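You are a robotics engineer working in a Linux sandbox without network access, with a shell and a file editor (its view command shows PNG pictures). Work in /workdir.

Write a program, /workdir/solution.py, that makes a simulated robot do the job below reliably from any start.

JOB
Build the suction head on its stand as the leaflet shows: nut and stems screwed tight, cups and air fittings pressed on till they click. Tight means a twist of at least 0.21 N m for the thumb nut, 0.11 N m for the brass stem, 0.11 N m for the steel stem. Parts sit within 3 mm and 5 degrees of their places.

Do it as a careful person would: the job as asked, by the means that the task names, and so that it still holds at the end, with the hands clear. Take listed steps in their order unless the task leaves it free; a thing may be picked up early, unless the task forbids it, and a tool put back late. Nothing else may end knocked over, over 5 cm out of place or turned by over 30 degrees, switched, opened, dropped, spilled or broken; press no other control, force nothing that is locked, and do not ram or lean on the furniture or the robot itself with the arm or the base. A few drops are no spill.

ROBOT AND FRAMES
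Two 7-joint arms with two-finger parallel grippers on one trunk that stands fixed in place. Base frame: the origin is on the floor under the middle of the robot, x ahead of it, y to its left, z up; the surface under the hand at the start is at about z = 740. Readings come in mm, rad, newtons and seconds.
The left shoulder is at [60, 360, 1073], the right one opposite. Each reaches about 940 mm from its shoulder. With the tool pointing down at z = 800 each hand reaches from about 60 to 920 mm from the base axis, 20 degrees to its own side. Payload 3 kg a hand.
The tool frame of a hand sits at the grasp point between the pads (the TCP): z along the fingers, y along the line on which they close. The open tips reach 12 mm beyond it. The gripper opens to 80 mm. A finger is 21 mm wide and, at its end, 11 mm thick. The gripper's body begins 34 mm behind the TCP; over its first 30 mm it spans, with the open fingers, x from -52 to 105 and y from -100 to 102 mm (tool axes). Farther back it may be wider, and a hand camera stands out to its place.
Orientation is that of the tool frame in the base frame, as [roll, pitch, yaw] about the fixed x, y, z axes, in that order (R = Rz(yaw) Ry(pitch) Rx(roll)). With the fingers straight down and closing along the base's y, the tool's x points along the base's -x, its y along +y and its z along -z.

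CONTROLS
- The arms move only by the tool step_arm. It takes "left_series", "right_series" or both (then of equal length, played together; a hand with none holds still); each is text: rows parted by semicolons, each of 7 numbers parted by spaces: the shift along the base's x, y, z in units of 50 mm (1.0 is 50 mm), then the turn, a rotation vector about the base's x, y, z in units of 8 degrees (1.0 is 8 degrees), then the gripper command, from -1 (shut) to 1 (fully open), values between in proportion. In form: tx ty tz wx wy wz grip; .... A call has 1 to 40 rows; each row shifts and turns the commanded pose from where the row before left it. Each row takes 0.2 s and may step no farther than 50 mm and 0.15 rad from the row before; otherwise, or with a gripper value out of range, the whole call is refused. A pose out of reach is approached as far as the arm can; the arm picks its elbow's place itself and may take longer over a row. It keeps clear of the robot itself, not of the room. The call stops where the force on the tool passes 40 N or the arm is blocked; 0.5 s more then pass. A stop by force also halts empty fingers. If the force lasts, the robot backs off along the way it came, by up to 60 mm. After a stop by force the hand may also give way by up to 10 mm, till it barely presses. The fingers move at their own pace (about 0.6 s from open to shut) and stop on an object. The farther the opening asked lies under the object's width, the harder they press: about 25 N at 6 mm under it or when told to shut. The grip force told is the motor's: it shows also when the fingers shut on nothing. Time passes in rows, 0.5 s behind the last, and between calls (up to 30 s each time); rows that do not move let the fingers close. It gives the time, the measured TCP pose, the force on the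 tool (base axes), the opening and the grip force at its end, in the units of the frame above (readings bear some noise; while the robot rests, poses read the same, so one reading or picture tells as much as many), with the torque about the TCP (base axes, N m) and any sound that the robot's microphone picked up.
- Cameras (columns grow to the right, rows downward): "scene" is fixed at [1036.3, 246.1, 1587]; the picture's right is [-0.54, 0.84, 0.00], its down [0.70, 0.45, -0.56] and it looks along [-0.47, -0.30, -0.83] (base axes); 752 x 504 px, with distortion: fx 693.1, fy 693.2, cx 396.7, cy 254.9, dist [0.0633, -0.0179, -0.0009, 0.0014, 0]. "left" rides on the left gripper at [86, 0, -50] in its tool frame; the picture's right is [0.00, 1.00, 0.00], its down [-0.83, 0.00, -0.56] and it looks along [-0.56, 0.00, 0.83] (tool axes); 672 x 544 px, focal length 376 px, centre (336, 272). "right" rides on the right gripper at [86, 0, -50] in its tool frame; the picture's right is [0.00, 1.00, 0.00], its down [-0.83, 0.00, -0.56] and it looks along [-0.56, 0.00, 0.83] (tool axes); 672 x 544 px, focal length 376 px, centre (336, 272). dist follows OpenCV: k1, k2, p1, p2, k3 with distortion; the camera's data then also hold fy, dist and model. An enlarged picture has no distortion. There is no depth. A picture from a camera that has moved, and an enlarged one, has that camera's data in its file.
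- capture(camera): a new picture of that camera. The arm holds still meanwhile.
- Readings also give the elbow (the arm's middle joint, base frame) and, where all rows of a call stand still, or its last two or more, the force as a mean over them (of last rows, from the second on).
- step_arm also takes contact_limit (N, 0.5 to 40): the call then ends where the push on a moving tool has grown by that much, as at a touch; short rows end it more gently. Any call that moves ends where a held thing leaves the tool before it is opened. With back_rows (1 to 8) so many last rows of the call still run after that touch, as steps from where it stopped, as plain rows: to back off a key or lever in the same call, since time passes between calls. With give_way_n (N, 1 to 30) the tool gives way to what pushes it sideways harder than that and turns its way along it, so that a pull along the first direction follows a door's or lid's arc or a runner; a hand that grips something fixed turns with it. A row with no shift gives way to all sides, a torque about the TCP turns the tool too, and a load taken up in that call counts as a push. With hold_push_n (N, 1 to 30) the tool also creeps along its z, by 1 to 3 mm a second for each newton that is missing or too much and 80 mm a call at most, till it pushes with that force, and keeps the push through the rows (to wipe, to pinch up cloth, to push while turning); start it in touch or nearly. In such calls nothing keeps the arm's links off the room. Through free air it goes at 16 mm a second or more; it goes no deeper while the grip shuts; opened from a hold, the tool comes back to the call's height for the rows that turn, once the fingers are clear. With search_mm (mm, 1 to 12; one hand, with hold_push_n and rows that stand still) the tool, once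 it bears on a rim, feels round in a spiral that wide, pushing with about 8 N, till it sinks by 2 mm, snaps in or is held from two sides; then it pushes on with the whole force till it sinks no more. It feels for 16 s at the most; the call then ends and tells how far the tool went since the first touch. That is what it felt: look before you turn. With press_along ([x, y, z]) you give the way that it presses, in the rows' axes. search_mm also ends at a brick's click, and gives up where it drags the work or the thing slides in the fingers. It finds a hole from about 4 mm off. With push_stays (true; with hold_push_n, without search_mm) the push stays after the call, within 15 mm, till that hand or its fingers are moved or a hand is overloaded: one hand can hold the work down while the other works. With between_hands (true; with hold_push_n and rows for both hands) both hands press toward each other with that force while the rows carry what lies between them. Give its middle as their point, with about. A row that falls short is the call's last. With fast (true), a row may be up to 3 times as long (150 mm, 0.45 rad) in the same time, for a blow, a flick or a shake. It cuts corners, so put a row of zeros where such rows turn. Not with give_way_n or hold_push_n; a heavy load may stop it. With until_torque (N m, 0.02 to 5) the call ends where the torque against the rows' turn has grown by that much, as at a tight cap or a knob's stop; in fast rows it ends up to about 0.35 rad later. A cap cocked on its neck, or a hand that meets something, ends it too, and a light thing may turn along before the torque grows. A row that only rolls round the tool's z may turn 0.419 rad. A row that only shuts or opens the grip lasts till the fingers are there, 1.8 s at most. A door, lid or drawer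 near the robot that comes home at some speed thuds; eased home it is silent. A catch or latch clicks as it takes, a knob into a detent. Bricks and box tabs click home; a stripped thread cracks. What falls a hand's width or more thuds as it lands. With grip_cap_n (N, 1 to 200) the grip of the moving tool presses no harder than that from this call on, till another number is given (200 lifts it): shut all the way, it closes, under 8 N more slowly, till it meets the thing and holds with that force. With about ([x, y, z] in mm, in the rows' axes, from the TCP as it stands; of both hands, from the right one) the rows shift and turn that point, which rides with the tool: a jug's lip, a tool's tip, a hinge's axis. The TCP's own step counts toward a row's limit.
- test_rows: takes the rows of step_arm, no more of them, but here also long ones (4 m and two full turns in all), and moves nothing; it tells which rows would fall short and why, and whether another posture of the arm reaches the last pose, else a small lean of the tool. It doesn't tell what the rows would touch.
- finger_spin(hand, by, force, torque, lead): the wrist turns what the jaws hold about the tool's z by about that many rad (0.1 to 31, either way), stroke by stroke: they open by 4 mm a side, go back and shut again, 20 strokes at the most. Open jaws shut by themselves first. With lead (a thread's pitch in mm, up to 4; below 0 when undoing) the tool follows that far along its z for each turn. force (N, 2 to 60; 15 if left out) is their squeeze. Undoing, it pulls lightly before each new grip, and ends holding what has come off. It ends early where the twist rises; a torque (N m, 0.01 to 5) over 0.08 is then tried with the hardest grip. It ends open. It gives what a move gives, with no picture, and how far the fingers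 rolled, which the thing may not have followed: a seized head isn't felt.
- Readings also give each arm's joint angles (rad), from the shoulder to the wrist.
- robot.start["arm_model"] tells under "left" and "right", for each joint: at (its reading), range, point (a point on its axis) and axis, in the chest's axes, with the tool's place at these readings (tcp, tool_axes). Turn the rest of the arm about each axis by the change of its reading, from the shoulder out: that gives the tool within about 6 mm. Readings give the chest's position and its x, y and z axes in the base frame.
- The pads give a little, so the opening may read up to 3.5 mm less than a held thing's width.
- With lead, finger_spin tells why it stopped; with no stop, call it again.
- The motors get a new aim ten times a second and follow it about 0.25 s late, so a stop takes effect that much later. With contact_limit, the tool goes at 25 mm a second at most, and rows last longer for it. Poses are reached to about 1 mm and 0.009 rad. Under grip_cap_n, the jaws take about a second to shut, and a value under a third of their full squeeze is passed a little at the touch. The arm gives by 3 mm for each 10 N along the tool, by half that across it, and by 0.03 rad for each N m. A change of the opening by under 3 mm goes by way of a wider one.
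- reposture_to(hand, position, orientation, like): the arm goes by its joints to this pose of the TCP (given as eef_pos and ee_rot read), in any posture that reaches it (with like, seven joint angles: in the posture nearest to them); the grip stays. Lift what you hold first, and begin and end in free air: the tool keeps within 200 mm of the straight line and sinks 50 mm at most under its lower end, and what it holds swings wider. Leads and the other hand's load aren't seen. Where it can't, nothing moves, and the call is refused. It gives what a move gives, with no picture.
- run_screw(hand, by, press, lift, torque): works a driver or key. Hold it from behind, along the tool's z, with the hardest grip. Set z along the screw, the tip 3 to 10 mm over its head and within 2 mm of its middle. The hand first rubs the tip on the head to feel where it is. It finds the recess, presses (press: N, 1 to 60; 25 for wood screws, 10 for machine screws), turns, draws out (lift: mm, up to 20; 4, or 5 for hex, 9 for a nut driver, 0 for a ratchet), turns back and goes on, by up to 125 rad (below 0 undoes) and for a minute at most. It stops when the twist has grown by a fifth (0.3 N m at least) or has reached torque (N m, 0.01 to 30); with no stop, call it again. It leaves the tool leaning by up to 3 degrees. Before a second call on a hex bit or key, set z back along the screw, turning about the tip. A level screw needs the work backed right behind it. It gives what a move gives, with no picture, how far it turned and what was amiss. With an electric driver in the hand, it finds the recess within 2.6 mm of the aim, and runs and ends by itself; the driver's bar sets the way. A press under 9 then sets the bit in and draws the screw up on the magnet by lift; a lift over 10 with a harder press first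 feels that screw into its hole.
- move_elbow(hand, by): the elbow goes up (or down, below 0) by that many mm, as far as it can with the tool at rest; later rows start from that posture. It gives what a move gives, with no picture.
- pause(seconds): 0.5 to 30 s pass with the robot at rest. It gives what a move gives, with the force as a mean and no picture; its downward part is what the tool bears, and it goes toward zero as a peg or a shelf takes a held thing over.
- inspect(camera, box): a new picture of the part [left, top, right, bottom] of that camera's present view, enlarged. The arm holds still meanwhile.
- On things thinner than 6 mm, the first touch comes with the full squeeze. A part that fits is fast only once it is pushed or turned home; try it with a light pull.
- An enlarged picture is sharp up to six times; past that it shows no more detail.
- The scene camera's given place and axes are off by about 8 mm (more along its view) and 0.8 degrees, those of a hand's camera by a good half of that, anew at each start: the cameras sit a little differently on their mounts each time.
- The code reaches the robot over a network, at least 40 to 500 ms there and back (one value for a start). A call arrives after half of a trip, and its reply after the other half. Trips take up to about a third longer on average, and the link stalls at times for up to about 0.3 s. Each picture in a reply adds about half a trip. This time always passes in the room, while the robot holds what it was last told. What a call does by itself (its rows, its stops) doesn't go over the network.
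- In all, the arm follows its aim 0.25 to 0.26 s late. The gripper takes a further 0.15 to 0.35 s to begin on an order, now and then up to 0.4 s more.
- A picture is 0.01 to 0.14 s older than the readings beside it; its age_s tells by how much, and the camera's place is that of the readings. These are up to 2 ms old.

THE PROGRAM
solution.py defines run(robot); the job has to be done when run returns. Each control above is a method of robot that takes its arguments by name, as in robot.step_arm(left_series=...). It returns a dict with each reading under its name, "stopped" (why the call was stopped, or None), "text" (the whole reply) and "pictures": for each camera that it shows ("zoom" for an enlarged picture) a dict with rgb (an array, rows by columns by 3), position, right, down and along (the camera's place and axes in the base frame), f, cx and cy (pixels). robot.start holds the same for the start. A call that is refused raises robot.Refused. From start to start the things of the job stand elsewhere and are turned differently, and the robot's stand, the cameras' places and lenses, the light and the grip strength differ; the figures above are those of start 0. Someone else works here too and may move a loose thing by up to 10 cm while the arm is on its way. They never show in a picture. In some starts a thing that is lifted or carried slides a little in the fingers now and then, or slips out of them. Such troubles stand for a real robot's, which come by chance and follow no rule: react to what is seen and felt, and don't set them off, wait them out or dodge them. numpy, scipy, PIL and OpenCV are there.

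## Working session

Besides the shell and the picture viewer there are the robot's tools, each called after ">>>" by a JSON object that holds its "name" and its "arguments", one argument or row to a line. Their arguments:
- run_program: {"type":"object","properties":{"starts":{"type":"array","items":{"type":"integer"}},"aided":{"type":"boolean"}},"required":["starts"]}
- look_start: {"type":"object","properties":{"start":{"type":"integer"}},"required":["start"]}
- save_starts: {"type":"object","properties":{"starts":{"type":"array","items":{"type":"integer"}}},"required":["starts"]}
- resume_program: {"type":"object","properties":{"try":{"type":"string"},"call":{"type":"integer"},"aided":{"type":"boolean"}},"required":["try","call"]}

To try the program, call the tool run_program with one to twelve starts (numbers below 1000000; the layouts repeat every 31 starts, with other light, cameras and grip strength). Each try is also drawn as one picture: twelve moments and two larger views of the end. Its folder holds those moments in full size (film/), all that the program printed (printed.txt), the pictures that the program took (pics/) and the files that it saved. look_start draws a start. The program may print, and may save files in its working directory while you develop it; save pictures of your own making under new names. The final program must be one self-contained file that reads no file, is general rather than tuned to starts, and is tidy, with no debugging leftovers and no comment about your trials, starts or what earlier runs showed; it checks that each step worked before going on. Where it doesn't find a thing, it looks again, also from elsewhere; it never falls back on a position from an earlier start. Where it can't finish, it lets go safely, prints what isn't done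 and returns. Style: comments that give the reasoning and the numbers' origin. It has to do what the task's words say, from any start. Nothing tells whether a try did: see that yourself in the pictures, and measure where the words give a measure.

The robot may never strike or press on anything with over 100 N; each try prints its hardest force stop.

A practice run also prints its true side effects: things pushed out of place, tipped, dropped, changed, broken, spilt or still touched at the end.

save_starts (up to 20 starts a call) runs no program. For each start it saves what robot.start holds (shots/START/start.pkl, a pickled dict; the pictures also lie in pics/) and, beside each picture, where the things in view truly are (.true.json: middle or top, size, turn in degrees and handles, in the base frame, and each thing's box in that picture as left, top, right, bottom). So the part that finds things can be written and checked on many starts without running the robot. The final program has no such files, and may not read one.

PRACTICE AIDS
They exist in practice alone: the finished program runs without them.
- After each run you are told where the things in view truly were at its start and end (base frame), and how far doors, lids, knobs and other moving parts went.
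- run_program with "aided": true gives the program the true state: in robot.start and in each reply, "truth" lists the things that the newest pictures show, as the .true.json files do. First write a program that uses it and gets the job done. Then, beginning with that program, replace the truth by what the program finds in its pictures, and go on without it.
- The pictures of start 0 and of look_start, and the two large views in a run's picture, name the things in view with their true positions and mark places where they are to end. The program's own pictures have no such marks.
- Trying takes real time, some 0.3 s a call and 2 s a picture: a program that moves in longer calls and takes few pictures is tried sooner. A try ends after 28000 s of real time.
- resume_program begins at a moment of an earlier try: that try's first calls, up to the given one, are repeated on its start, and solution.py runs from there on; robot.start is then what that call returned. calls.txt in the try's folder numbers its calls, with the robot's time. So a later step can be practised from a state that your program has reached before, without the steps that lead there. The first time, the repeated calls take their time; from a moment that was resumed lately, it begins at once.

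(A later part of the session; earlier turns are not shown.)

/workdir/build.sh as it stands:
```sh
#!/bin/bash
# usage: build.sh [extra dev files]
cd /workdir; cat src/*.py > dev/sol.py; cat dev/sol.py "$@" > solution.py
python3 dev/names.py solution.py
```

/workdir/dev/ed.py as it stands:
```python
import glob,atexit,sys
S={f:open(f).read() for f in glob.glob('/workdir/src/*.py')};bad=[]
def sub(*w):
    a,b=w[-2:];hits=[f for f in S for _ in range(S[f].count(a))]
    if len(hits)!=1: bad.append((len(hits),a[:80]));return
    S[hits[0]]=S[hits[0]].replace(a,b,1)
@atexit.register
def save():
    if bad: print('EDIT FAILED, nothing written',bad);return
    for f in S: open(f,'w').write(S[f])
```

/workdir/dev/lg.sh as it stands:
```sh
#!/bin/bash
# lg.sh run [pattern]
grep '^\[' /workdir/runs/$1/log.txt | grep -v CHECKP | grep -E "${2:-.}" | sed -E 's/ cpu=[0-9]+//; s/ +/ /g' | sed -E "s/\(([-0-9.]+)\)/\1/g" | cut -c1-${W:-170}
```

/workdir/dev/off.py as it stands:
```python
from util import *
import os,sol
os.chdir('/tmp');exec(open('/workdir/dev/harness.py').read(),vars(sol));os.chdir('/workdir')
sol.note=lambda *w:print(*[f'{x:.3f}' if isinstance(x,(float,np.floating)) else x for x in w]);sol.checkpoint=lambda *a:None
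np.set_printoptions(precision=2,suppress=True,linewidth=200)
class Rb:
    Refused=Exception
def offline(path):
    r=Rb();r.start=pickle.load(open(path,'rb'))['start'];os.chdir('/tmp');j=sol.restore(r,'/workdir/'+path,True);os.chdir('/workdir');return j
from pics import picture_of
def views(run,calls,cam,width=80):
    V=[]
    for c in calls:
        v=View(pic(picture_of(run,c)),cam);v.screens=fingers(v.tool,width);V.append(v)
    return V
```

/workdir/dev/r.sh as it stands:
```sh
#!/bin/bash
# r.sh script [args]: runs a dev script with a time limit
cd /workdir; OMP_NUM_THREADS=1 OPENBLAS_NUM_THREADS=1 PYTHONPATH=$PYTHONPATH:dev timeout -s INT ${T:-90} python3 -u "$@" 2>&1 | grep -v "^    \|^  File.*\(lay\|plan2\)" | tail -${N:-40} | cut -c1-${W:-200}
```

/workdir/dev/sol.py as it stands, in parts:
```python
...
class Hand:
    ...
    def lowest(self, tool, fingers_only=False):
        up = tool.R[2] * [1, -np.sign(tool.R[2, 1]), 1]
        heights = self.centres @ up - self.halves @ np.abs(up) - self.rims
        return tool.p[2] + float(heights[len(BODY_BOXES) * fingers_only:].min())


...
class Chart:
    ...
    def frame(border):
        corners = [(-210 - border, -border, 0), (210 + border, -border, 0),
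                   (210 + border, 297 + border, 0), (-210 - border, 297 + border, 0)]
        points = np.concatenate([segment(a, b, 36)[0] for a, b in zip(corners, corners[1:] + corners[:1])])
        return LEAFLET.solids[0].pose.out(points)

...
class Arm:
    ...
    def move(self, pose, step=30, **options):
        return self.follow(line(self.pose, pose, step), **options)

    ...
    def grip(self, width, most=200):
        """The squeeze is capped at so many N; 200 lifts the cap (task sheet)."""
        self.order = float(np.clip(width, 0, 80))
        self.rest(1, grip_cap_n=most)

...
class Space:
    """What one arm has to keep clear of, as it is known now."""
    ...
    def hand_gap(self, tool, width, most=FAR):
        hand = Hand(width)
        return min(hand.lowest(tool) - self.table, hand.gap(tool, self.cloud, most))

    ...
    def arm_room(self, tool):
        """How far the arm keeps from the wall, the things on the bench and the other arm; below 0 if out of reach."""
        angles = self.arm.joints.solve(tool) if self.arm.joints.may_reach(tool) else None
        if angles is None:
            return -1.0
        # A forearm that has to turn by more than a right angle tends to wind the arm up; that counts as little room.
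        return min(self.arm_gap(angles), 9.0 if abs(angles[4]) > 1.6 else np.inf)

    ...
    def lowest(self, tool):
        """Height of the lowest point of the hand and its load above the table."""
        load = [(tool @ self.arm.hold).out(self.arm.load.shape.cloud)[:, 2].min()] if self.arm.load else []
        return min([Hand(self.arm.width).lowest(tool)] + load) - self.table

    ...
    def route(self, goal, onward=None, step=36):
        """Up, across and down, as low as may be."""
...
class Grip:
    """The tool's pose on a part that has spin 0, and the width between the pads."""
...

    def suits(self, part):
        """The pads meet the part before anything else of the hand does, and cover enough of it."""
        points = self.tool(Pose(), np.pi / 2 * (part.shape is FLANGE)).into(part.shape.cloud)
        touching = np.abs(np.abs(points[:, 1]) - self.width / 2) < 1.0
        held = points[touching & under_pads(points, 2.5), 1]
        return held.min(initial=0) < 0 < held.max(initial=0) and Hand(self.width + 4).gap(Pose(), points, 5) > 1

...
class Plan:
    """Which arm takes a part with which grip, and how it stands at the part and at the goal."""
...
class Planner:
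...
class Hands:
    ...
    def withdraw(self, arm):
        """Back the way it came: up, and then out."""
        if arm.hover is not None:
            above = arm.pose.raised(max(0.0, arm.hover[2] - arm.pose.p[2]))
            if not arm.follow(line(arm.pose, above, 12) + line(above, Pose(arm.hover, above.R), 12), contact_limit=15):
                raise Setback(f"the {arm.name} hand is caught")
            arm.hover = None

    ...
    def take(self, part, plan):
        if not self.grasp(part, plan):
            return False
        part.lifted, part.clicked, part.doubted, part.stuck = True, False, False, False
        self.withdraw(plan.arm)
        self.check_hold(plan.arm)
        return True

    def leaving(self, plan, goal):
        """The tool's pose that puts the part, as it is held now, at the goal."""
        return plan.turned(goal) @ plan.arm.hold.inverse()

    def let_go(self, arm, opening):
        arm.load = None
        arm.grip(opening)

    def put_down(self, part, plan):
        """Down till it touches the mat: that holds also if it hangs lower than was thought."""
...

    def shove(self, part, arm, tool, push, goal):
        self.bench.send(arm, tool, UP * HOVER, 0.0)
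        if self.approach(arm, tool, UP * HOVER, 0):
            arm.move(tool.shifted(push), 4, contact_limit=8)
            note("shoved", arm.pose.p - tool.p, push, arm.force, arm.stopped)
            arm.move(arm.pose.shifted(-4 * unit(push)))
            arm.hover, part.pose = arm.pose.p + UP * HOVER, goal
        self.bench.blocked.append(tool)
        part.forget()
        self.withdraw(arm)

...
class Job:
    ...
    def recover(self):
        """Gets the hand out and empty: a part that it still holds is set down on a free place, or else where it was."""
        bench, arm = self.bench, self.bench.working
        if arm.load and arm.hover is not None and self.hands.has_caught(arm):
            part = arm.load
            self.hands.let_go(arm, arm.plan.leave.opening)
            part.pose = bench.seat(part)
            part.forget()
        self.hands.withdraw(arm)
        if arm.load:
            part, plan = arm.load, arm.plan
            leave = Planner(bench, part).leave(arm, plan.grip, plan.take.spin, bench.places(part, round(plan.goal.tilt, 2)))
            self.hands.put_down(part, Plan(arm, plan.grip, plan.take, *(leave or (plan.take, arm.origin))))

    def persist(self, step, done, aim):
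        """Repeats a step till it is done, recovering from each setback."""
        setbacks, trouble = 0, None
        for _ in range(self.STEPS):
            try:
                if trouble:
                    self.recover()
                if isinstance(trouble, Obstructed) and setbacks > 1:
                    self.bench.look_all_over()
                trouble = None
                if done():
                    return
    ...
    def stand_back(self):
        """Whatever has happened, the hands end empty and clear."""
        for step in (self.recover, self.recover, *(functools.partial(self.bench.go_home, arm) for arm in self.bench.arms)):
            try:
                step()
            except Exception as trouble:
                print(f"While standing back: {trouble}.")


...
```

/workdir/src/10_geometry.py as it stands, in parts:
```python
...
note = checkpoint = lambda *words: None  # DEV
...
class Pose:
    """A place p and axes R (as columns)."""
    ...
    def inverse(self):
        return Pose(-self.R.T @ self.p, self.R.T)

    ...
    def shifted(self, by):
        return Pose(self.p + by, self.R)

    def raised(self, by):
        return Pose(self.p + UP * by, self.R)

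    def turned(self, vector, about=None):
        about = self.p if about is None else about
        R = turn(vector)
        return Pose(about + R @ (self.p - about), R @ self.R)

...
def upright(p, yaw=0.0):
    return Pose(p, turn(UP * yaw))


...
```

```bash
cd /workdir && cat > dev/e.py <<'E'
from ed import *
sub('''    def suits(self, part):
''','''    def as_held(self, hold, spin):
        """The grip that this one has become, with the part at that pose in the tool frame."""
        return Grip((hold @ upright([self.along, 0, 0], spin)).inverse(), self.width, self.cost, self.along)

    def suits(self, part):
''')
sub('''        if arm.load:
            part, plan = arm.load, arm.plan
            leave = Planner(bench, part).leave(arm, plan.grip, plan.take.spin, bench.places(part, round(plan.goal.tilt, 2)))
            self.hands.put_down(part, Plan(arm, plan.grip, plan.take, *(leave or (plan.take, arm.origin))))
''','''        if arm.load:
            self.hands.put_down(arm.load, self.way_back(arm))

    def way_back(self, arm):
        """The plan for a load that has to be set down again: on a free place, or else where it was.
        Where the hand has no room to make up for a slide, it stands as if there had been none."""
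        bench, part, (grip, take, goal) = self.bench, arm.load, (arm.plan.grip, arm.plan.take, arm.plan.goal)
        places = bench.places(part, round(goal.tilt, 2))
        for hold in (arm.hold, arm.taken):
            leave = Planner(bench, part).leave(arm, grip.as_held(hold, take.spin), take.spin, places)
            note("way back", hold is arm.taken, leave and (leave[0], leave[1].p))
            if leave:
                break
        arm.hold = hold
        return Plan(arm, grip, take, *(leave or (take, arm.origin)))
''')
sub('''        """Gets the hand out and empty: a part that it still holds is set down on a free place, or else where it was."""
''','''        """Gets the hand out and empty."""
''')
sub('''        for step in (self.recover, self.recover, *(functools.partial(self.bench.go_home, arm) for arm in self.bench.arms)):
''','''        homeward = [functools.partial(self.bench.go_home, arm) for arm in self.bench.arms]
        for step in [self.recover] * 3 + [functools.partial(self.hands.release, self.bench.working)] + homeward:
''')
sub('''    def shove(self, part, arm, tool, push, goal):
''','''    def release(self, arm):
        """The last resort for a load that gets to no free place: straight down till it touches."""
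        if arm.load:
            arm.hover = arm.pose.p
            arm.move(arm.pose.raised(-4 - Space(self.bench, arm).lowest(arm.pose)), 5, contact_limit=3)
            self.let_go(arm, arm.width + 14)
            self.withdraw(arm)

    def shove(self, part, arm, tool, push, goal):
''')
E
cd dev && python3 e.py; cd ..; ./build.sh; cat > dev/h1.py <<'E'
from off import *
for piv in (0.286,-0.25,0.12):
  job=offline('runs/045_start274/state_114.pkl');b=job.bench;arm=b.working
  part=arm.load;plan=arm.plan
  pose=arm.pose@arm.hold
  pose=pose.turned(pose.R[:,1]*piv,arm.pose.p+8*arm.pose.axis);arm.hold=arm.pose.inverse()@pose
  for ang,p,r in (([0.304, 0.408, 0.246, 2.126, -0.332, 0.531, -2.337],[568.3, 48.8, 870.4],[-3.138, -0.131, -0.002]),)*3:
    arm.angles=np.array(ang);arm.pose=Pose(p,Rotation.from_euler('xyz',r).as_matrix());part.pose=arm.pose@arm.hold
    p=job.way_back(arm)
    tool=job.hands.leaving(p,p.goal)
    sp=Space(b,arm)
    print(' tool',tool.p,tool.axis,'room',sp.arm_room(tool),'hand gap',sp.hand_gap(tool,45), 'failed', sp.route(tool.shifted(p.leave.way),tool) is None)
    arm.failures+=1;b.blocked.append(tool)
E
dev/r.sh dev/h1.py; grep -h "eased" runs/045*/log.txt | cut -c1-120 | head -30
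```

```text
way back False (Stance(cost=np.float64(1.9881075973450737), spin=np.float64(0.0), opening=59.181000000000004, way=array([ 0.,  0., 50.])), array([ 619.54, -124.  ,  740.04]))
 tool [ 683.78 -124.18  755.81] [-0.01  0.   -1.  ] room 84.97200338573384 hand gap 3.6108263186791874 failed False
way back False (Stance(cost=np.float64(3.0142268236962138), spin=np.float64(0.0), opening=59.181000000000004, way=array([ 0.,  0., 50.])), array([ 654.06, -194.06,  740.04]))
 tool [ 608.76 -148.51  755.81] [ 0.01 -0.01 -1.  ] room 85.58833368716799 hand gap 3.6108263186791874 failed False
way back False (Stance(cost=np.float64(4.873019468315191), spin=np.float64(0.0), opening=49.181000000000004, way=array([ 0.,  0., 50.])), array([ 708.46, -108.  ,  740.04]))
 tool [ 644.22 -107.82  755.81] [ 0.01 -0.   -1.  ] room 73.76838704929645 hand gap 2.477004051208496 failed False
way back False None
way back True None
 tool [ 711.82 -144.66  754.9 ] [ 0.29 -0.03 -0.96] room 68.7945536269774 hand gap 0.30218965493656924 failed False
way back True None
way back True None
 tool [ 711.82 -144.66  754.9 ] [ 0.29 -0.03 -0.96] room 68.7945536269774 hand gap 0.30218965493656924 failed False
way back True None
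way back True None
 tool [ 711.82 -144.66  754.9 ] [ 0.29 -0.03 -0.96] room 68.7945536269774 hand gap 0.30218965493656924 failed False
way back False (Stance(cost=np.float64(2.051117789154663), spin=np.float64(0.0), opening=59.181000000000004, way=array([ 0.,  0., 50.])), array([ 772.46, -124.  ,  740.04]))
 tool [ 706.9  -123.82  755.68] [ 0.18 -0.   -0.98] room 81.37510509416632 hand gap 1.9538223687683285 failed False
way back False (Stance(cost=np.float64(3.022590767804734), spin=np.float64(0.0), opening=59.181000000000004, way=array([ 0.,  0., 50.])), array([ 654.06, -194.06,  740.04]))
 tool [ 607.83 -147.58  755.68] [ 0.13 -0.13 -0.98] room 65.59292362828889 hand gap 1.9538223687683285 failed False
way back False (Stance(cost=np.float64(3.1438454953464054), spin=np.float64(0.0), opening=59.181000000000004, way=array([ 0.,  0., 50.])), array([ 734.06, -194.06,  740.04]))
 tool [ 687.83 -147.58  755.68] [ 0.13 -0.13 -0.98] room 60.009069404792356 hand gap 1.9538223687683285 failed False
[292 t=894 cpu=60] eased [-0.23  0.51 -0.48] [ 0.91 -1.03  1.43] None True
[345 t=1037 cpu=79] eased [-0.57 -0.72 -1.33] [ 1.72 -0.99  2.81] None True
[364 t=1073 cpu=82] eased [ 1.12  0.5  -0.72] [-0.18 -0.51  2.72] None True
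[266 t=843 cpu=72] eased [2.25 0.57 0.04] [-0.08  0.09  2.63] None False
[235 t=746 cpu=56] eased [-0.18  0.08 -1.06] [ 0.07 -1.39  1.79] None True
[270 t=811 cpu=62] eased [ 0.61 -0.83  0.12] [-0.55 -0.31  1.37] None True
[322 t=1035 cpu=59] eased [ 0.24  0.87 -1.43] [-0.13 -0.6   1.55] None True
[339 t=1075 cpu=65] eased [-1.18 -0.54  0.07] [-0.65  0.25  1.75] None True
[380 t=1194 cpu=97] eased [-0.04 -0.99  0.2 ] [0.78 1.05 3.05] None False
[306 t=1067 cpu=116] eased [-0.75 -1.43 -1.14] [ 0.22 -0.43  1.08] None True
[325 t=1111 cpu=122] eased [-0.94  0.86 -0.56] [0.1  1.13 1.22] None True
[265 t=905 cpu=58] eased [-1.37 -0.57 -1.35] [0.93 0.1  2.07] None True
[282 t=937 cpu=60] eased [-0.18 -0.65 -1.26] [ 1.16 -0.9   2.5 ] None True
```

```bash
cd /workdir && dev/lg.sh 045_start255 | grep -B5 -A6 "fell short" | cut -c1-150; echo; dev/lg.sh 045_start256 | grep -B9 -A14 "doesn't click" | cut -c1-150; echo; dev/lg.sh 045_start265 | tail -22 | cut -c1-130
```

```text
[373 t=1088] hold inner air fitting -1.500 [0. 0. 0.23] 0.000 0.766 0.470 12.900
[376 t=1094] head [-0.13 -0.56 0. ] -0.015 -0.015 1.000
[377 t=1094] hold inner air fitting 0.000 [0. 0. 0.02] 0.000 0.785 0.486 12.900
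[379 t=1100] lower inner air fitting [-0.43 -0.35 0.33] [ 0.2 -0.5 0.7] True
[381 t=1104] plan outer air fitting ('left', 7.59, ([-0.87, 0. , -0.5 ]), 0, ([ 6. , 0. , 27.6]), (27.6, ([ 0., 0., 50.])), (17.6, ([ -1.14, -69.99, 1
[382 t=1119] SETBACK the left hand fell short
[382 t=1119] plan outer air fitting ('left', 8.32, ([-0.87, 0. , -0.5 ]), 0, ([ 6. , 0. , 27.6]), (27.6, ([ 0., 0., 50.])), (17.6, ([ -1.14, -69.99, 1
[384 t=1130] sight outer air fitting [-0.69 -0.38 0. ] -0.000 0.907 0.341
[387 t=1136] width 13.100 13.600 [0.07 0.46 1.26] 200
[391 t=1143] head [ 0.05 -1.01 0. ] -0.015 -0.015 0.919
[393 t=1150] lower outer air fitting [-0.08 -0.63 -0.1 ] [ 0.7 0. -1.2] True
[398 t=1159] head [-0.12 -0.33 0. ] -0.015 -0.009 0.816

[255 t=822] width 22.100 23.800 [0.51 0.44 0.13] 200
[257 t=825] hold orange cup 0.000 [ 0. -0. 0.94] 0.000 0.642 0.502 22.100
[260 t=830] head [ 0.65 -0.02 -0. ] 0.004 0.005 0.956
[261 t=830] hold orange cup 0.000 [-0. -0. 0.62] 0.000 0.500 0.466 22.000
[261 t=830] hold orange cup -1.500 [0. 0. 1.06] 0.000 0.485 0.452 22.000
[263 t=835] lower orange cup [-0.49 -0.19 7.44] [0.6 0.6 0.9] True
[264 t=840] search [ 1.81 0.71 -0.06] [-0.7 0.37 6.31] stopped in row 5 (left hand): it sank and bears again, or is held from two sides; the commanded
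[265 t=842] press 12 [ 3.02 0.28 -0.46] [-2.28 2.2 10.54] 22.000 None False
[266 t=843] eased [2.25 0.57 0.04] [-0.08 0.09 2.63] None False
[266 t=843] SETBACK the orange cup doesn't click
[272 t=856] put down orange cup [0.2 0.56 0.74] [-0.9 -0.4 0. ] True
[275 t=860] sight orange cup [-2.81 -0.39 0. ] -0.000 0.990 0.636
[275 t=860] plan orange cup ('left', 0.0, ([ 0., 0., -1.]), 0, ([ 0., 0., 25.]), (37.8, ([ 0., 0., 50.])), (37.8, ([ 0., 0., 50.])))
[277 t=862] sight orange cup [ 0.12 -0. 0. ] -0.000 0.991 0.661
[280 t=868] width 22.000 23.800 [-0. 0.53 0.61] 200
[282 t=870] hold orange cup 0.000 [-0. -0. 0.33] 0.000 0.826 0.580 22.000
[285 t=873] head [ 0.5 -0.33 0. ] 0.005 0.004 0.962
[286 t=873] hold orange cup 0.000 [-0. -0. -0.03] 0.000 0.819 0.554 22.000
[288 t=879] lower orange cup [-0.42 -0.34 -0.7 ] [ 0. -0.2 1.3] True
[290 t=883] plan inner air fitting ('left', 1.42, ([-0.3 , 0. , -0.96]), 0, ([ 3. , 0. , 25.6]), (27.6, ([ 0., 0., 50.])), (27.6, ([ 0., 0., 50.])))
[292 t=888] sight inner air fitting [0.31 0.23 0. ] 0.000 0.934 0.465
[295 t=894] width 13.000 13.600 [0.61 0.38 0.55] 200
[297 t=896] hold inner air fitting 0.000 [-0. -0. 0.89] 0.000 0.829 0.486 13.000
[297 t=896] hold inner air fitting -1.500 [-0. -0. 0.92] 0.000 0.838 0.485 13.000

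[343 t=1099] sight outer air fitting [-0.4 -0.13 0. ] -0.000 0.941 0.309
[346 t=1106] width 12.700 13.600 [-0.55 0.4 -0.3 ] 200
[350 t=1116] head [-0.42 -0.21 -0. ] -0.006 -0.006 0.895
[352 t=1125] lower outer air fitting [ 0.51 -0.53 -0.3 ] [-0.9 1. -2.5] True
[357 t=1135] head [ 0.15 -0.37 0. ] -0.006 0.012 0.873
[360 t=1143] centred [-0.38 0.38 0.3 ] [-0.07 -0.21 0.07] 21.500
[365 t=1149] head [ 0. -0.04 0. ] 0.012 -0.001 0.911
[371 t=1162] at seat? black cup [-0.27 -0.15 -1.22] 0.000 0.916 0.619
[371 t=1162] at seat? orange cup [-0.05 -0.07 -0.9 ] 0.000 0.959 0.680
[371 t=1162] at seat? inner air fitting [-0.83 -0.38 -0.34] 0.000 0.869 0.522
[371 t=1162] at seat? outer air fitting [-0.58 -0.05 0.78] 0.000 0.869 0.506
[373 t=1179] sight outer air fitting [0.17 0.21 0. ] -0.000 0.957 0.571
[376 t=1187] width 12.500 13.600 [-0.25 0.93 -0.5 ] 200
[377 t=1189] lower outer air fitting [0. 0. 0.] [-0.2 0. 0.8] True
[378 t=1190] press 12 [ 0.02 0.22 -0.08] [-2.98 -1.72 11.35] 12.500 None False
[379 t=1192] press 20 [ 0.08 0.31 -0.1 ] [-4.73 -3.3 19.09] 12.500 None False
[380 t=1194] eased [-0.04 -0.99 0.2 ] [0.78 1.05 3.05] None False
[385 t=1204] head [-0.15 -0.26 -0. ] -0.001 0.005 0.896
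[391 t=1218] at seat? black cup [-0.51 -0.47 -1.25] 0.000 0.919 0.614
[391 t=1218] at seat? orange cup [-0.22 -0.45 -1.01] -0.000 0.958 0.682
[391 t=1218] at seat? inner air fitting [-0.75 -0.78 0.6 ] 0.000 0.916 0.520
[391 t=1218] at seat? outer air fitting [-0.33 -0.25 0.06] 0.000 0.907 0.560
```

```bash
cd /workdir && ./build.sh dev/harness.py; python3 -c "import solution"
```

```text
(no output)
```

>>> {"name": "run_program", "arguments": {
  "starts": [274,280,282,284,288,290,291,299,302,306,308,309]
}}

```text
start 274: the program ran to its end; ended at 1088 s after 387 calls; force stops 0; side effects: none; picture: runs/046_start274/film.png
truly, at the start (base frame, mm): tool flange middle [861.0, -7.0, 772.0], turned -14.0 degrees; spacer middle [750.0, 15.0, 747.0], turned 100.0 degrees; tool arm middle [702.0, -143.0, 745.0], turned 173.0 degrees; thick washer middle [550.0, -164.0, 744.0], turned 105.0 degrees; brass stem middle [581.0, -55.0, 770.0], turned -169.0 degrees; suction cup middle [597.0, 110.0, 752.0], turned 29.0 degrees; steel stem middle [569.0, 46.0, 780.0], turned -159.0 degrees; suction cup middle [373.0, -89.0, 769.0], turned 168.0 degrees; air fitting middle [543.0, -46.0, 754.0], turned 156.0 degrees; air fitting middle [343.0, 94.0, 754.0], turned -171.0 degrees; thumb nut middle [659.0, -50.0, 749.0], turned -35.0 degrees; leaflet middle [577.0, -356.0, 873.0], turned -171.0 degrees
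truly, at the end (base frame, mm): tool flange middle [635.0, 50.0, 802.0], turned -1.0 degrees; spacer middle [635.0, 50.0, 795.0], turned 179.0 degrees; tool arm middle [558.0, 49.0, 807.0], turned -180.0 degrees; thick washer middle [634.0, 50.0, 816.0], turned 129.0 degrees; brass stem middle [545.0, 49.0, 834.0], turned -177.0 degrees; suction cup middle [545.0, 49.0, 869.0], turned -4.0 degrees; steel stem middle [469.0, 49.0, 834.0], turned -164.0 degrees; suction cup middle [469.0, 49.0, 869.0], turned -162.0 degrees; air fitting middle [507.0, 49.0, 819.0], turned 157.0 degrees; air fitting middle [583.0, 49.0, 819.0], turned -80.0 degrees; thumb nut middle [635.0, 50.0, 829.0], turned 93.0 degrees; leaflet middle [577.0, -356.0, 873.0], turned -171.0 degrees
The tool flange is in place.
The spacer is in place.
Setback: the tool arm has slid in the fingers.
The tool arm is in place.
The washer is in place.
The thumb nut is tight.
The brass stem is tight.
The steel stem is tight.
The black cup has clicked.
The orange cup has clicked.
The inner air fitting has clicked.
The outer air fitting has clicked.
The suction head is built.

start 280: the program ran to its end; ended at 1279 s after 443 calls; force stops 0; side effects: none; picture: runs/046_start280/film.png
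truly, at the start (base frame, mm): tool flange middle [883.0, 70.0, 772.0], turned 130.0 degrees; spacer middle [797.0, 71.0, 747.0], turned -89.0 degrees; tool arm middle [811.0, -84.0, 745.0], turned 20.0 degrees; thick washer middle [627.0, -46.0, 744.0], turned -150.0 degrees; brass stem middle [604.0, 58.0, 780.0], turned 81.0 degrees; suction cup middle [634.0, -165.0, 753.0], turned 11.0 degrees; steel stem middle [557.0, 27.0, 780.0], turned -50.0 degrees; suction cup middle [491.0, -79.0, 769.0], turned 43.0 degrees; air fitting middle [395.0, -178.0, 754.0], turned 14.0 degrees; air fitting middle [358.0, 130.0, 754.0], turned 96.0 degrees; thumb nut middle [550.0, 127.0, 749.0], turned -2.0 degrees; leaflet middle [603.0, -352.0, 873.0], turned -169.0 degrees
truly, at the end (base frame, mm): tool flange middle [685.0, 50.0, 802.0], turned 179.0 degrees; spacer middle [685.0, 50.0, 795.0], turned -1.0 degrees; tool arm middle [609.0, 50.0, 807.0], turned 180.0 degrees; thick washer middle [685.0, 49.0, 816.0], turned -150.0 degrees; brass stem middle [596.0, 50.0, 834.0], turned -15.0 degrees; suction cup middle [596.0, 50.0, 869.0], turned 26.0 degrees; steel stem middle [520.0, 50.0, 834.0], turned 96.0 degrees; suction cup middle [520.0, 50.0, 869.0], turned 58.0 degrees; air fitting middle [558.0, 50.0, 819.0], turned 74.0 degrees; air fitting middle [634.0, 49.0, 819.0], turned 108.0 degrees; thumb nut middle [685.0, 50.0, 829.0], turned -24.0 degrees; leaflet middle [603.0, -352.0, 873.0], turned -169.0 degrees
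The tool flange is in place.
The spacer is in place.
Setback: the hand met something beside the brass stem.
The tool arm is in place.
The washer is in place.
The thumb nut is tight.
The brass stem is tight.
Setback: the steel stem has slid in the fingers.
The steel stem is tight.
The black cup has clicked.
The orange cup has clicked.
Setback: the inner air fitting has slipped.
The inner air fitting has clicked.
The outer air fitting has clicked.
The suction head is built.

start 282: the program ran to its end; ended at 1658 s after 461 calls; force stops 0; side effects: none; picture: runs/046_start282/film.png
truly, at the start (base frame, mm): tool flange middle [708.0, -51.0, 772.0], turned 19.0 degrees; spacer middle [722.0, 125.0, 747.0], turned 153.0 degrees; tool arm middle [766.0, -134.0, 745.0], turned 179.0 degrees; thick washer middle [779.0, 41.0, 744.0], turned 3.0 degrees; brass stem middle [345.0, -106.0, 770.0], turned -17.0 degrees; suction cup middle [464.0, -172.0, 753.0], turned 169.0 degrees; steel stem middle [445.0, 110.0, 770.0], turned 107.0 degrees; suction cup middle [615.0, -138.0, 753.0], turned -72.0 degrees; air fitting middle [617.0, -26.0, 754.0], turned 94.0 degrees; air fitting middle [379.0, -191.0, 754.0], turned -18.0 degrees; thumb nut middle [854.0, -40.0, 749.0], turned -154.0 degrees; leaflet middle [566.0, -320.0, 873.0], turned 178.0 degrees
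truly, at the end (base frame, mm): tool flange middle [685.0, 50.0, 802.0], turned -1.0 degrees; spacer middle [685.0, 49.0, 795.0], turned 178.0 degrees; tool arm middle [609.0, 50.0, 807.0], turned 180.0 degrees; thick washer middle [685.0, 49.0, 816.0], turned 93.0 degrees; brass stem middle [595.0, 50.0, 834.0], turned 12.0 degrees; suction cup middle [659.0, -17.0, 752.0], turned -98.0 degrees; steel stem middle [519.0, 50.0, 834.0], turned 113.0 degrees; suction cup middle [615.0, -138.0, 753.0], turned -72.0 degrees; air fitting middle [712.0, -157.0, 747.0], turned -135.0 degrees; air fitting middle [379.0, -191.0, 754.0], turned -18.0 degrees; thumb nut middle [685.0, 50.0, 829.0], turned 75.0 degrees; leaflet middle [566.0, -320.0, 873.0], turned 178.0 degrees
The tool flange is in place.
The spacer is in place.
The tool arm is in place.
The washer is in place.
The thumb nut is tight.
The brass stem is tight.
The steel stem is tight.
Setback: the black cup has slipped.
Setback: the hand met something beside the black cup.
Setback: there is no way to grip the black cup.
Setback: there is no way to grip the black cup.
Setback: there is no way to grip the black cup.
Setback: there is no way to grip the black cup.
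Setback: there is no way to grip the black cup.
Setback: there is no way to grip the black cup.
Setback: there is no way to grip the black cup.
Setback: there is no way to grip the black cup.
Setback: there is no way to grip the black cup.
Setback: there is no way to grip the black cup.
Giving up: there is no way to grip the black cup.
Not done: black cup, orange cup, inner air fitting, outer air fitting

start 284: the program ran to its end; ended at 971 s after 337 calls; force stops 0; side effects: none; picture: runs/046_start284/film.png
truly, at the start (base frame, mm): tool flange middle [507.0, 186.0, 772.0], turned -19.0 degrees; spacer middle [808.0, 194.0, 747.0], turned 125.0 degrees; tool arm middle [690.0, -52.0, 745.0], turned -136.0 degrees; thick washer middle [536.0, 22.0, 744.0], turned 151.0 degrees; brass stem middle [875.0, 175.0, 770.0], turned 96.0 degrees; suction cup middle [603.0, 257.0, 753.0], turned 24.0 degrees; steel stem middle [622.0, 43.0, 770.0], turned -57.0 degrees; suction cup middle [636.0, -44.0, 753.0], turned -89.0 degrees; air fitting middle [423.0, -30.0, 754.0], turned -3.0 degrees; air fitting middle [394.0, -68.0, 754.0], turned -30.0 degrees; thumb nut middle [696.0, 79.0, 749.0], turned 96.0 degrees; leaflet middle [788.0, -182.0, 873.0], turned -132.0 degrees
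truly, at the end (base frame, mm): tool flange middle [591.0, 167.0, 802.0], turned 44.0 degrees; tool arm middle [536.0, 113.0, 807.0], turned -135.0 degrees; thick washer middle [591.0, 166.0, 816.0], turned 143.0 degrees; brass stem middle [526.0, 103.0, 834.0], turned 171.0 degrees; suction cup middle [526.0, 103.0, 869.0], turned 24.0 degrees; steel stem middle [472.0, 50.0, 834.0], turned -52.0 degrees; suction cup middle [472.0, 50.0, 869.0], turned -29.0 degrees; air fitting middle [499.0, 76.0, 819.0], turned -17.0 degrees; air fitting middle [553.0, 130.0, 819.0], turned 104.0 degrees; thumb nut middle [591.0, 167.0, 829.0], turned 90.0 degrees
The tool flange is in place.
The spacer is in place.
The tool arm is in place.
The washer is in place.
The thumb nut is tight.
The brass stem is tight.
The steel stem is tight.
The black cup has clicked.
The orange cup has clicked.
The inner air fitting has clicked.
The outer air fitting has clicked.
The suction head is built.

start 288: the program ran to its end; ended at 1183 s after 376 calls; force stops 0; side effects: none; picture: runs/046_start288/film.png
truly, at the start (base frame, mm): tool flange middle [875.0, -33.0, 772.0], turned -24.0 degrees; spacer middle [765.0, -115.0, 747.0], turned 161.0 degrees; tool arm middle [659.0, -207.0, 745.0], turned -172.0 degrees; thick washer middle [759.0, -28.0, 744.0], turned -94.0 degrees; brass stem middle [596.0, -82.0, 770.0], turned -81.0 degrees; suction cup middle [582.0, -149.0, 753.0], turned 93.0 degrees; steel stem middle [443.0, 15.0, 780.0], turned -157.0 degrees; suction cup middle [370.0, -165.0, 769.0], turned 37.0 degrees; air fitting middle [456.0, 79.0, 754.0], turned 177.0 degrees; air fitting middle [325.0, -298.0, 754.0], turned -88.0 degrees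; thumb nut middle [740.0, 36.0, 749.0], turned -114.0 degrees; leaflet middle [578.0, -412.0, 873.0], turned 166.0 degrees
truly, at the end (base frame, mm): tool flange middle [635.0, 0.0, 802.0], turned 179.0 degrees; spacer middle [636.0, 0.0, 795.0], turned -1.0 degrees; tool arm middle [559.0, 0.0, 807.0], turned 180.0 degrees; thick washer middle [636.0, 0.0, 816.0], turned -61.0 degrees; brass stem middle [545.0, 0.0, 834.0], turned -80.0 degrees; suction cup middle [545.0, 0.0, 869.0], turned 109.0 degrees; steel stem middle [469.0, 1.0, 834.0], turned 151.0 degrees; suction cup middle [469.0, 1.0, 869.0], turned 52.0 degrees; air fitting middle [583.0, 0.0, 819.0], turned 27.0 degrees; air fitting middle [507.0, 0.0, 819.0], turned -74.0 degrees; thumb nut middle [635.0, 0.0, 829.0], turned -148.0 degrees; leaflet middle [578.0, -412.0, 873.0], turned 166.0 degrees
The tool flange is in place.
The spacer is in place.
Setback: the tool arm misses the stud.
The tool arm is in place.
The washer is in place.
Setback: the thumb nut isn't where it should be.
The thumb nut is tight.
The brass stem is tight.
The steel stem is tight.
The black cup has clicked.
The orange cup has clicked.
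The inner air fitting has clicked.
The outer air fitting has clicked.
The suction head is built.

start 290: the program ran to its end; ended at 1167 s after 358 calls; force stops 0; side effects: none; picture: runs/046_start290/film.png
truly, at the start (base frame, mm): tool flange middle [762.0, 43.0, 772.0], turned 117.0 degrees; spacer middle [881.0, -44.0, 747.0], turned 9.0 degrees; tool arm middle [696.0, -121.0, 745.0], turned 3.0 degrees; thick washer middle [671.0, 84.0, 744.0], turned 127.0 degrees; brass stem middle [772.0, -187.0, 770.0], turned -100.0 degrees; suction cup middle [702.0, -75.0, 753.0], turned 161.0 degrees; steel stem middle [576.0, 40.0, 780.0], turned -53.0 degrees; suction cup middle [640.0, -106.0, 763.0], turned 17.0 degrees; air fitting middle [412.0, 66.0, 754.0], turned 30.0 degrees; air fitting middle [536.0, -184.0, 754.0], turned -106.0 degrees; thumb nut middle [697.0, -206.0, 749.0], turned 72.0 degrees; leaflet middle [538.0, -389.0, 873.0], turned 176.0 degrees
truly, at the end (base frame, mm): tool flange middle [635.0, 0.0, 802.0], turned 180.0 degrees; spacer middle [635.0, 0.0, 795.0], turned -1.0 degrees; tool arm middle [558.0, 0.0, 807.0], turned -180.0 degrees; thick washer middle [635.0, 0.0, 816.0], turned 142.0 degrees; brass stem middle [545.0, 0.0, 834.0], turned -83.0 degrees; suction cup middle [545.0, 0.0, 869.0], turned 161.0 degrees; steel stem middle [469.0, 0.0, 834.0], turned -94.0 degrees; suction cup middle [469.0, 0.0, 869.0], turned 16.0 degrees; air fitting middle [507.0, 0.0, 819.0], turned -122.0 degrees; air fitting middle [583.0, 0.0, 819.0], turned -16.0 degrees; thumb nut middle [635.0, 0.0, 829.0], turned 62.0 degrees; leaflet middle [538.0, -389.0, 873.0], turned 176.0 degrees
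The tool flange is in place.
The spacer is in place.
The tool arm is in place.
The washer is in place.
The thumb nut is tight.
The brass stem is tight.
The steel stem is tight.
The black cup has clicked.
The orange cup has clicked.
The inner air fitting has clicked.
The outer air fitting has clicked.
The suction head is built.

start 291: the program ran to its end; ended at 1097 s after 386 calls; force stops 0; side effects: none; picture: runs/046_start291/film.png
truly, at the start (base frame, mm): tool flange middle [673.0, -34.0, 772.0], turned 5.0 degrees; spacer middle [790.0, 109.0, 747.0], turned 43.0 degrees; tool arm middle [836.0, -27.0, 745.0], turned -129.0 degrees; thick washer middle [821.0, 191.0, 744.0], turned -155.0 degrees; brass stem middle [603.0, 161.0, 751.0], turned -135.0 degrees; suction cup middle [795.0, -56.0, 763.0], turned -114.0 degrees; steel stem middle [742.0, -2.0, 770.0], turned 33.0 degrees; suction cup middle [858.0, -19.0, 763.0], turned 107.0 degrees; air fitting middle [653.0, -239.0, 754.0], turned -38.0 degrees; air fitting middle [479.0, -204.0, 754.0], turned 58.0 degrees; thumb nut middle [747.0, 246.0, 749.0], turned -147.0 degrees; leaflet middle [884.0, -276.0, 873.0], turned -130.0 degrees
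truly, at the end (base frame, mm): tool flange middle [661.0, 96.0, 802.0], turned 44.0 degrees; spacer middle [661.0, 96.0, 795.0], turned -137.0 degrees; tool arm middle [607.0, 42.0, 807.0], turned -135.0 degrees; thick washer middle [661.0, 96.0, 816.0], turned -171.0 degrees; brass stem middle [598.0, 32.0, 834.0], turned 27.0 degrees; suction cup middle [598.0, 32.0, 869.0], turned -85.0 degrees; steel stem middle [544.0, -22.0, 834.0], turned 12.0 degrees; suction cup middle [544.0, -22.0, 869.0], turned -27.0 degrees; air fitting middle [625.0, 59.0, 819.0], turned -53.0 degrees; air fitting middle [571.0, 5.0, 819.0], turned 88.0 degrees; thumb nut middle [661.0, 96.0, 829.0], turned 176.0 degrees
Setback: the tool flange isn't where it should be.
The tool flange is in place.
The spacer is in place.
The tool arm is in place.
The washer is in place.
The thumb nut is tight.
Setback: the brass stem has slid in the fingers.
The brass stem is tight.
The steel stem is tight.
The black cup has clicked.
The orange cup has clicked.
The inner air fitting has clicked.
The outer air fitting has clicked.
The suction head is built.

start 299: the program ran to its end; ended at 931 s after 317 calls; force stops 0; side effects: none; picture: runs/046_start299/film.png
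truly, at the start (base frame, mm): tool flange middle [752.0, 39.0, 772.0], turned -73.0 degrees; spacer middle [845.0, -75.0, 747.0], turned 37.0 degrees; tool arm middle [735.0, -202.0, 745.0], turned -170.0 degrees; thick washer middle [854.0, 54.0, 744.0], turned -137.0 degrees; brass stem middle [622.0, -103.0, 770.0], turned 123.0 degrees; suction cup middle [607.0, 62.0, 753.0], turned -85.0 degrees; steel stem middle [520.0, -4.0, 780.0], turned 102.0 degrees; suction cup middle [516.0, -146.0, 753.0], turned -65.0 degrees; air fitting middle [420.0, -230.0, 754.0], turned 155.0 degrees; air fitting middle [510.0, 39.0, 764.0], turned -114.0 degrees; thumb nut middle [535.0, -183.0, 749.0], turned 173.0 degrees; leaflet middle [566.0, -399.0, 873.0], turned -172.0 degrees
truly, at the end (base frame, mm): tool flange middle [635.0, 0.0, 802.0], turned 0.0 degrees; spacer middle [636.0, -1.0, 795.0], turned 0.0 degrees; tool arm middle [559.0, -1.0, 807.0], turned -180.0 degrees; thick washer middle [636.0, -1.0, 816.0], turned -8.0 degrees; brass stem middle [546.0, -1.0, 834.0], turned 123.0 degrees; suction cup middle [546.0, -1.0, 869.0], turned 125.0 degrees; steel stem middle [470.0, -1.0, 834.0], turned 33.0 degrees; suction cup middle [470.0, -1.0, 869.0], turned -155.0 degrees; air fitting middle [584.0, -1.0, 819.0], turned -100.0 degrees; air fitting middle [508.0, -1.0, 819.0], turned -114.0 degrees; thumb nut middle [635.0, 0.0, 829.0], turned 121.0 degrees; leaflet middle [566.0, -399.0, 873.0], turned -172.0 degrees
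The tool flange is in place.
The spacer is in place.
The tool arm is in place.
The washer is in place.
The thumb nut is tight.
The brass stem is tight.
The steel stem is tight.
The black cup has clicked.
The orange cup has clicked.
The inner air fitting has clicked.
The outer air fitting has clicked.
The suction head is built.

start 302: the program ran to its end; ended at 1164 s after 398 calls; force stops 0; side effects: none; picture: runs/046_start302/film.png
truly, at the start (base frame, mm): tool flange middle [674.0, 302.0, 772.0], turned -131.0 degrees; spacer middle [786.0, 284.0, 747.0], turned 177.0 degrees; tool arm middle [807.0, 178.0, 745.0], turned -134.0 degrees; thick washer middle [522.0, 186.0, 744.0], turned -163.0 degrees; brass stem middle [447.0, 152.0, 751.0], turned 45.0 degrees; suction cup middle [806.0, 74.0, 753.0], turned -172.0 degrees; steel stem middle [552.0, -219.0, 770.0], turned 85.0 degrees; suction cup middle [520.0, 189.0, 757.0], turned 46.0 degrees; air fitting middle [578.0, 42.0, 754.0], turned -11.0 degrees; air fitting middle [668.0, -48.0, 754.0], turned -92.0 degrees; thumb nut middle [708.0, 224.0, 749.0], turned -134.0 degrees; leaflet middle [816.0, -169.0, 873.0], turned -128.0 degrees
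truly, at the end (base frame, mm): tool flange middle [591.0, 167.0, 802.0], turned -136.0 degrees; spacer middle [591.0, 166.0, 795.0], turned 44.0 degrees; tool arm middle [537.0, 113.0, 807.0], turned -135.0 degrees; thick washer middle [591.0, 167.0, 816.0], turned 7.0 degrees; brass stem middle [527.0, 103.0, 834.0], turned 55.0 degrees; suction cup middle [527.0, 103.0, 869.0], turned -66.0 degrees; steel stem middle [473.0, 50.0, 834.0], turned 106.0 degrees; suction cup middle [473.0, 50.0, 869.0], turned 71.0 degrees; air fitting middle [500.0, 76.0, 819.0], turned 153.0 degrees; air fitting middle [554.0, 130.0, 819.0], turned 28.0 degrees; thumb nut middle [591.0, 167.0, 829.0], turned 172.0 degrees
The tool flange is in place.
Setback: the spacer has slid in the fingers.
The spacer is in place.
The tool arm is in place.
The washer is in place.
The thumb nut is tight.
The brass stem is tight.
The steel stem is tight.
The black cup has clicked.
Setback: the orange cup doesn't click.
The orange cup has clicked.
The inner air fitting has clicked.
The outer air fitting has clicked.
The suction head is built.

start 306: the program ran to its end; ended at 1024 s after 347 calls; force stops 0; side effects: none; picture: runs/046_start306/film.png
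truly, at the start (base frame, mm): tool flange middle [811.0, 63.0, 772.0], turned -165.0 degrees; spacer middle [854.0, -104.0, 747.0], turned 63.0 degrees; tool arm middle [593.0, -209.0, 745.0], turned -165.0 degrees; thick washer middle [783.0, -152.0, 744.0], turned 99.0 degrees; brass stem middle [722.0, -136.0, 770.0], turned -27.0 degrees; suction cup middle [427.0, -112.0, 769.0], turned -140.0 degrees; steel stem middle [354.0, -18.0, 770.0], turned 70.0 degrees; suction cup middle [748.0, -5.0, 753.0], turned 0.0 degrees; air fitting middle [374.0, 23.0, 754.0], turned -3.0 degrees; air fitting middle [608.0, -39.0, 764.0], turned -2.0 degrees; thumb nut middle [762.0, -68.0, 749.0], turned -167.0 degrees; leaflet middle [562.0, -376.0, 873.0], turned 179.0 degrees
truly, at the end (base frame, mm): tool flange middle [635.0, 0.0, 802.0], turned 179.0 degrees; spacer middle [636.0, 0.0, 795.0], turned -1.0 degrees; tool arm middle [559.0, -1.0, 807.0], turned 180.0 degrees; thick washer middle [635.0, -1.0, 816.0], turned 142.0 degrees; brass stem middle [545.0, -1.0, 834.0], turned -13.0 degrees; suction cup middle [545.0, -1.0, 869.0], turned -139.0 degrees; steel stem middle [469.0, -1.0, 834.0], turned 104.0 degrees; suction cup middle [469.0, -1.0, 869.0], turned 41.0 degrees; air fitting middle [583.0, -1.0, 819.0], turned -108.0 degrees; air fitting middle [507.0, -1.0, 819.0], turned -167.0 degrees; thumb nut middle [635.0, 0.0, 829.0], turned -177.0 degrees; leaflet middle [562.0, -376.0, 873.0], turned 179.0 degrees
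The tool flange is in place.
The spacer is in place.
The tool arm is in place.
The washer is in place.
The thumb nut is tight.
The brass stem is tight.
The steel stem is tight.
The black cup has clicked.
Setback: the orange cup doesn't click.
The orange cup has clicked.
The inner air fitting has clicked.
The outer air fitting has clicked.
The suction head is built.

start 308: the program ran to its end; ended at 1270 s after 438 calls; force stops 0; side effects: none; picture: runs/046_start308/film.png
truly, at the start (base frame, mm): tool flange middle [847.0, -151.0, 772.0], turned 30.0 degrees; spacer middle [878.0, 56.0, 747.0], turned -55.0 degrees; tool arm middle [671.0, -59.0, 745.0], turned -146.0 degrees; thick washer middle [359.0, 66.0, 744.0], turned -93.0 degrees; brass stem middle [495.0, 26.0, 780.0], turned 153.0 degrees; suction cup middle [684.0, -12.0, 760.0], turned 126.0 degrees; steel stem middle [510.0, 120.0, 770.0], turned 116.0 degrees; suction cup middle [616.0, -131.0, 749.0], turned 30.0 degrees; air fitting middle [416.0, 126.0, 754.0], turned -158.0 degrees; air fitting middle [529.0, -170.0, 754.0], turned -29.0 degrees; thumb nut middle [607.0, 121.0, 749.0], turned 111.0 degrees; leaflet middle [565.0, -340.0, 873.0], turned -170.0 degrees; seal carton middle [875.0, -375.0, 755.0], turned -178.0 degrees; seal carton middle [872.0, -432.0, 755.0], turned 177.0 degrees
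truly, at the end (base frame, mm): tool flange middle [635.0, 50.0, 802.0], turned -1.0 degrees; spacer middle [636.0, 50.0, 795.0], turned -1.0 degrees; tool arm middle [559.0, 50.0, 807.0], turned 180.0 degrees; thick washer middle [636.0, 50.0, 816.0], turned -104.0 degrees; brass stem middle [546.0, 50.0, 834.0], turned -40.0 degrees; suction cup middle [546.0, 50.0, 869.0], turned -153.0 degrees; steel stem middle [470.0, 50.0, 834.0], turned 120.0 degrees; suction cup middle [470.0, 50.0, 869.0], turned 126.0 degrees; air fitting middle [508.0, 50.0, 819.0], turned 53.0 degrees; air fitting middle [584.0, 50.0, 819.0], turned 60.0 degrees; thumb nut middle [635.0, 50.0, 829.0], turned 102.0 degrees; leaflet middle [565.0, -340.0, 873.0], turned -170.0 degrees
The tool flange is in place.
Setback: the spacer isn't where it should be.
The spacer is in place.
Setback: the left hand is caught.
Setback: the left hand is caught.
Setback: the tool arm has slipped.
The tool arm is in place.
The washer is in place.
The thumb nut is tight.
The brass stem is tight.
The steel stem is tight.
The black cup has clicked.
The orange cup has clicked.
The inner air fitting has clicked.
The outer air fitting has clicked.
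The suction head is built.

start 309: the program ran to its end; ended at 1232 s after 384 calls; force stops 0; side effects: none; picture: runs/046_start309/film.png
truly, at the start (base frame, mm): tool flange middle [897.0, 84.0, 772.0], turned 42.0 degrees; spacer middle [722.0, 125.0, 747.0], turned -69.0 degrees; tool arm middle [729.0, -156.0, 745.0], turned -177.0 degrees; thick washer middle [650.0, 130.0, 744.0], turned -121.0 degrees; brass stem middle [660.0, -89.0, 770.0], turned -40.0 degrees; suction cup middle [772.0, 125.0, 753.0], turned 177.0 degrees; steel stem middle [601.0, -61.0, 770.0], turned -102.0 degrees; suction cup middle [568.0, 51.0, 763.0], turned -35.0 degrees; air fitting middle [392.0, 115.0, 754.0], turned -59.0 degrees; air fitting middle [593.0, 122.0, 754.0], turned 30.0 degrees; thumb nut middle [829.0, -28.0, 749.0], turned 90.0 degrees; leaflet middle [613.0, -351.0, 873.0], turned 171.0 degrees
truly, at the end (base frame, mm): tool flange middle [685.0, 50.0, 802.0], turned 179.0 degrees; spacer middle [684.0, 50.0, 795.0], turned -1.0 degrees; tool arm middle [609.0, 50.0, 807.0], turned 180.0 degrees; thick washer middle [685.0, 50.0, 816.0], turned -97.0 degrees; brass stem middle [595.0, 51.0, 834.0], turned 4.0 degrees; suction cup middle [595.0, 51.0, 869.0], turned -169.0 degrees; steel stem middle [519.0, 51.0, 834.0], turned -81.0 degrees; suction cup middle [519.0, 51.0, 869.0], turned 24.0 degrees; air fitting middle [633.0, 50.0, 819.0], turned 15.0 degrees; air fitting middle [557.0, 51.0, 819.0], turned -121.0 degrees; thumb nut middle [685.0, 50.0, 829.0], turned -125.0 degrees; leaflet middle [613.0, -351.0, 873.0], turned 171.0 degrees
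Setback: the tool flange has slipped.
The tool flange is in place.
The spacer is in place.
The tool arm is in place.
The washer is in place.
The thumb nut is tight.
Setback: the hand met something beside the brass stem.
The brass stem is tight.
The steel stem is tight.
The black cup has clicked.
The orange cup has clicked.
The inner air fitting has clicked.
The outer air fitting has clicked.
The suction head is built.
```

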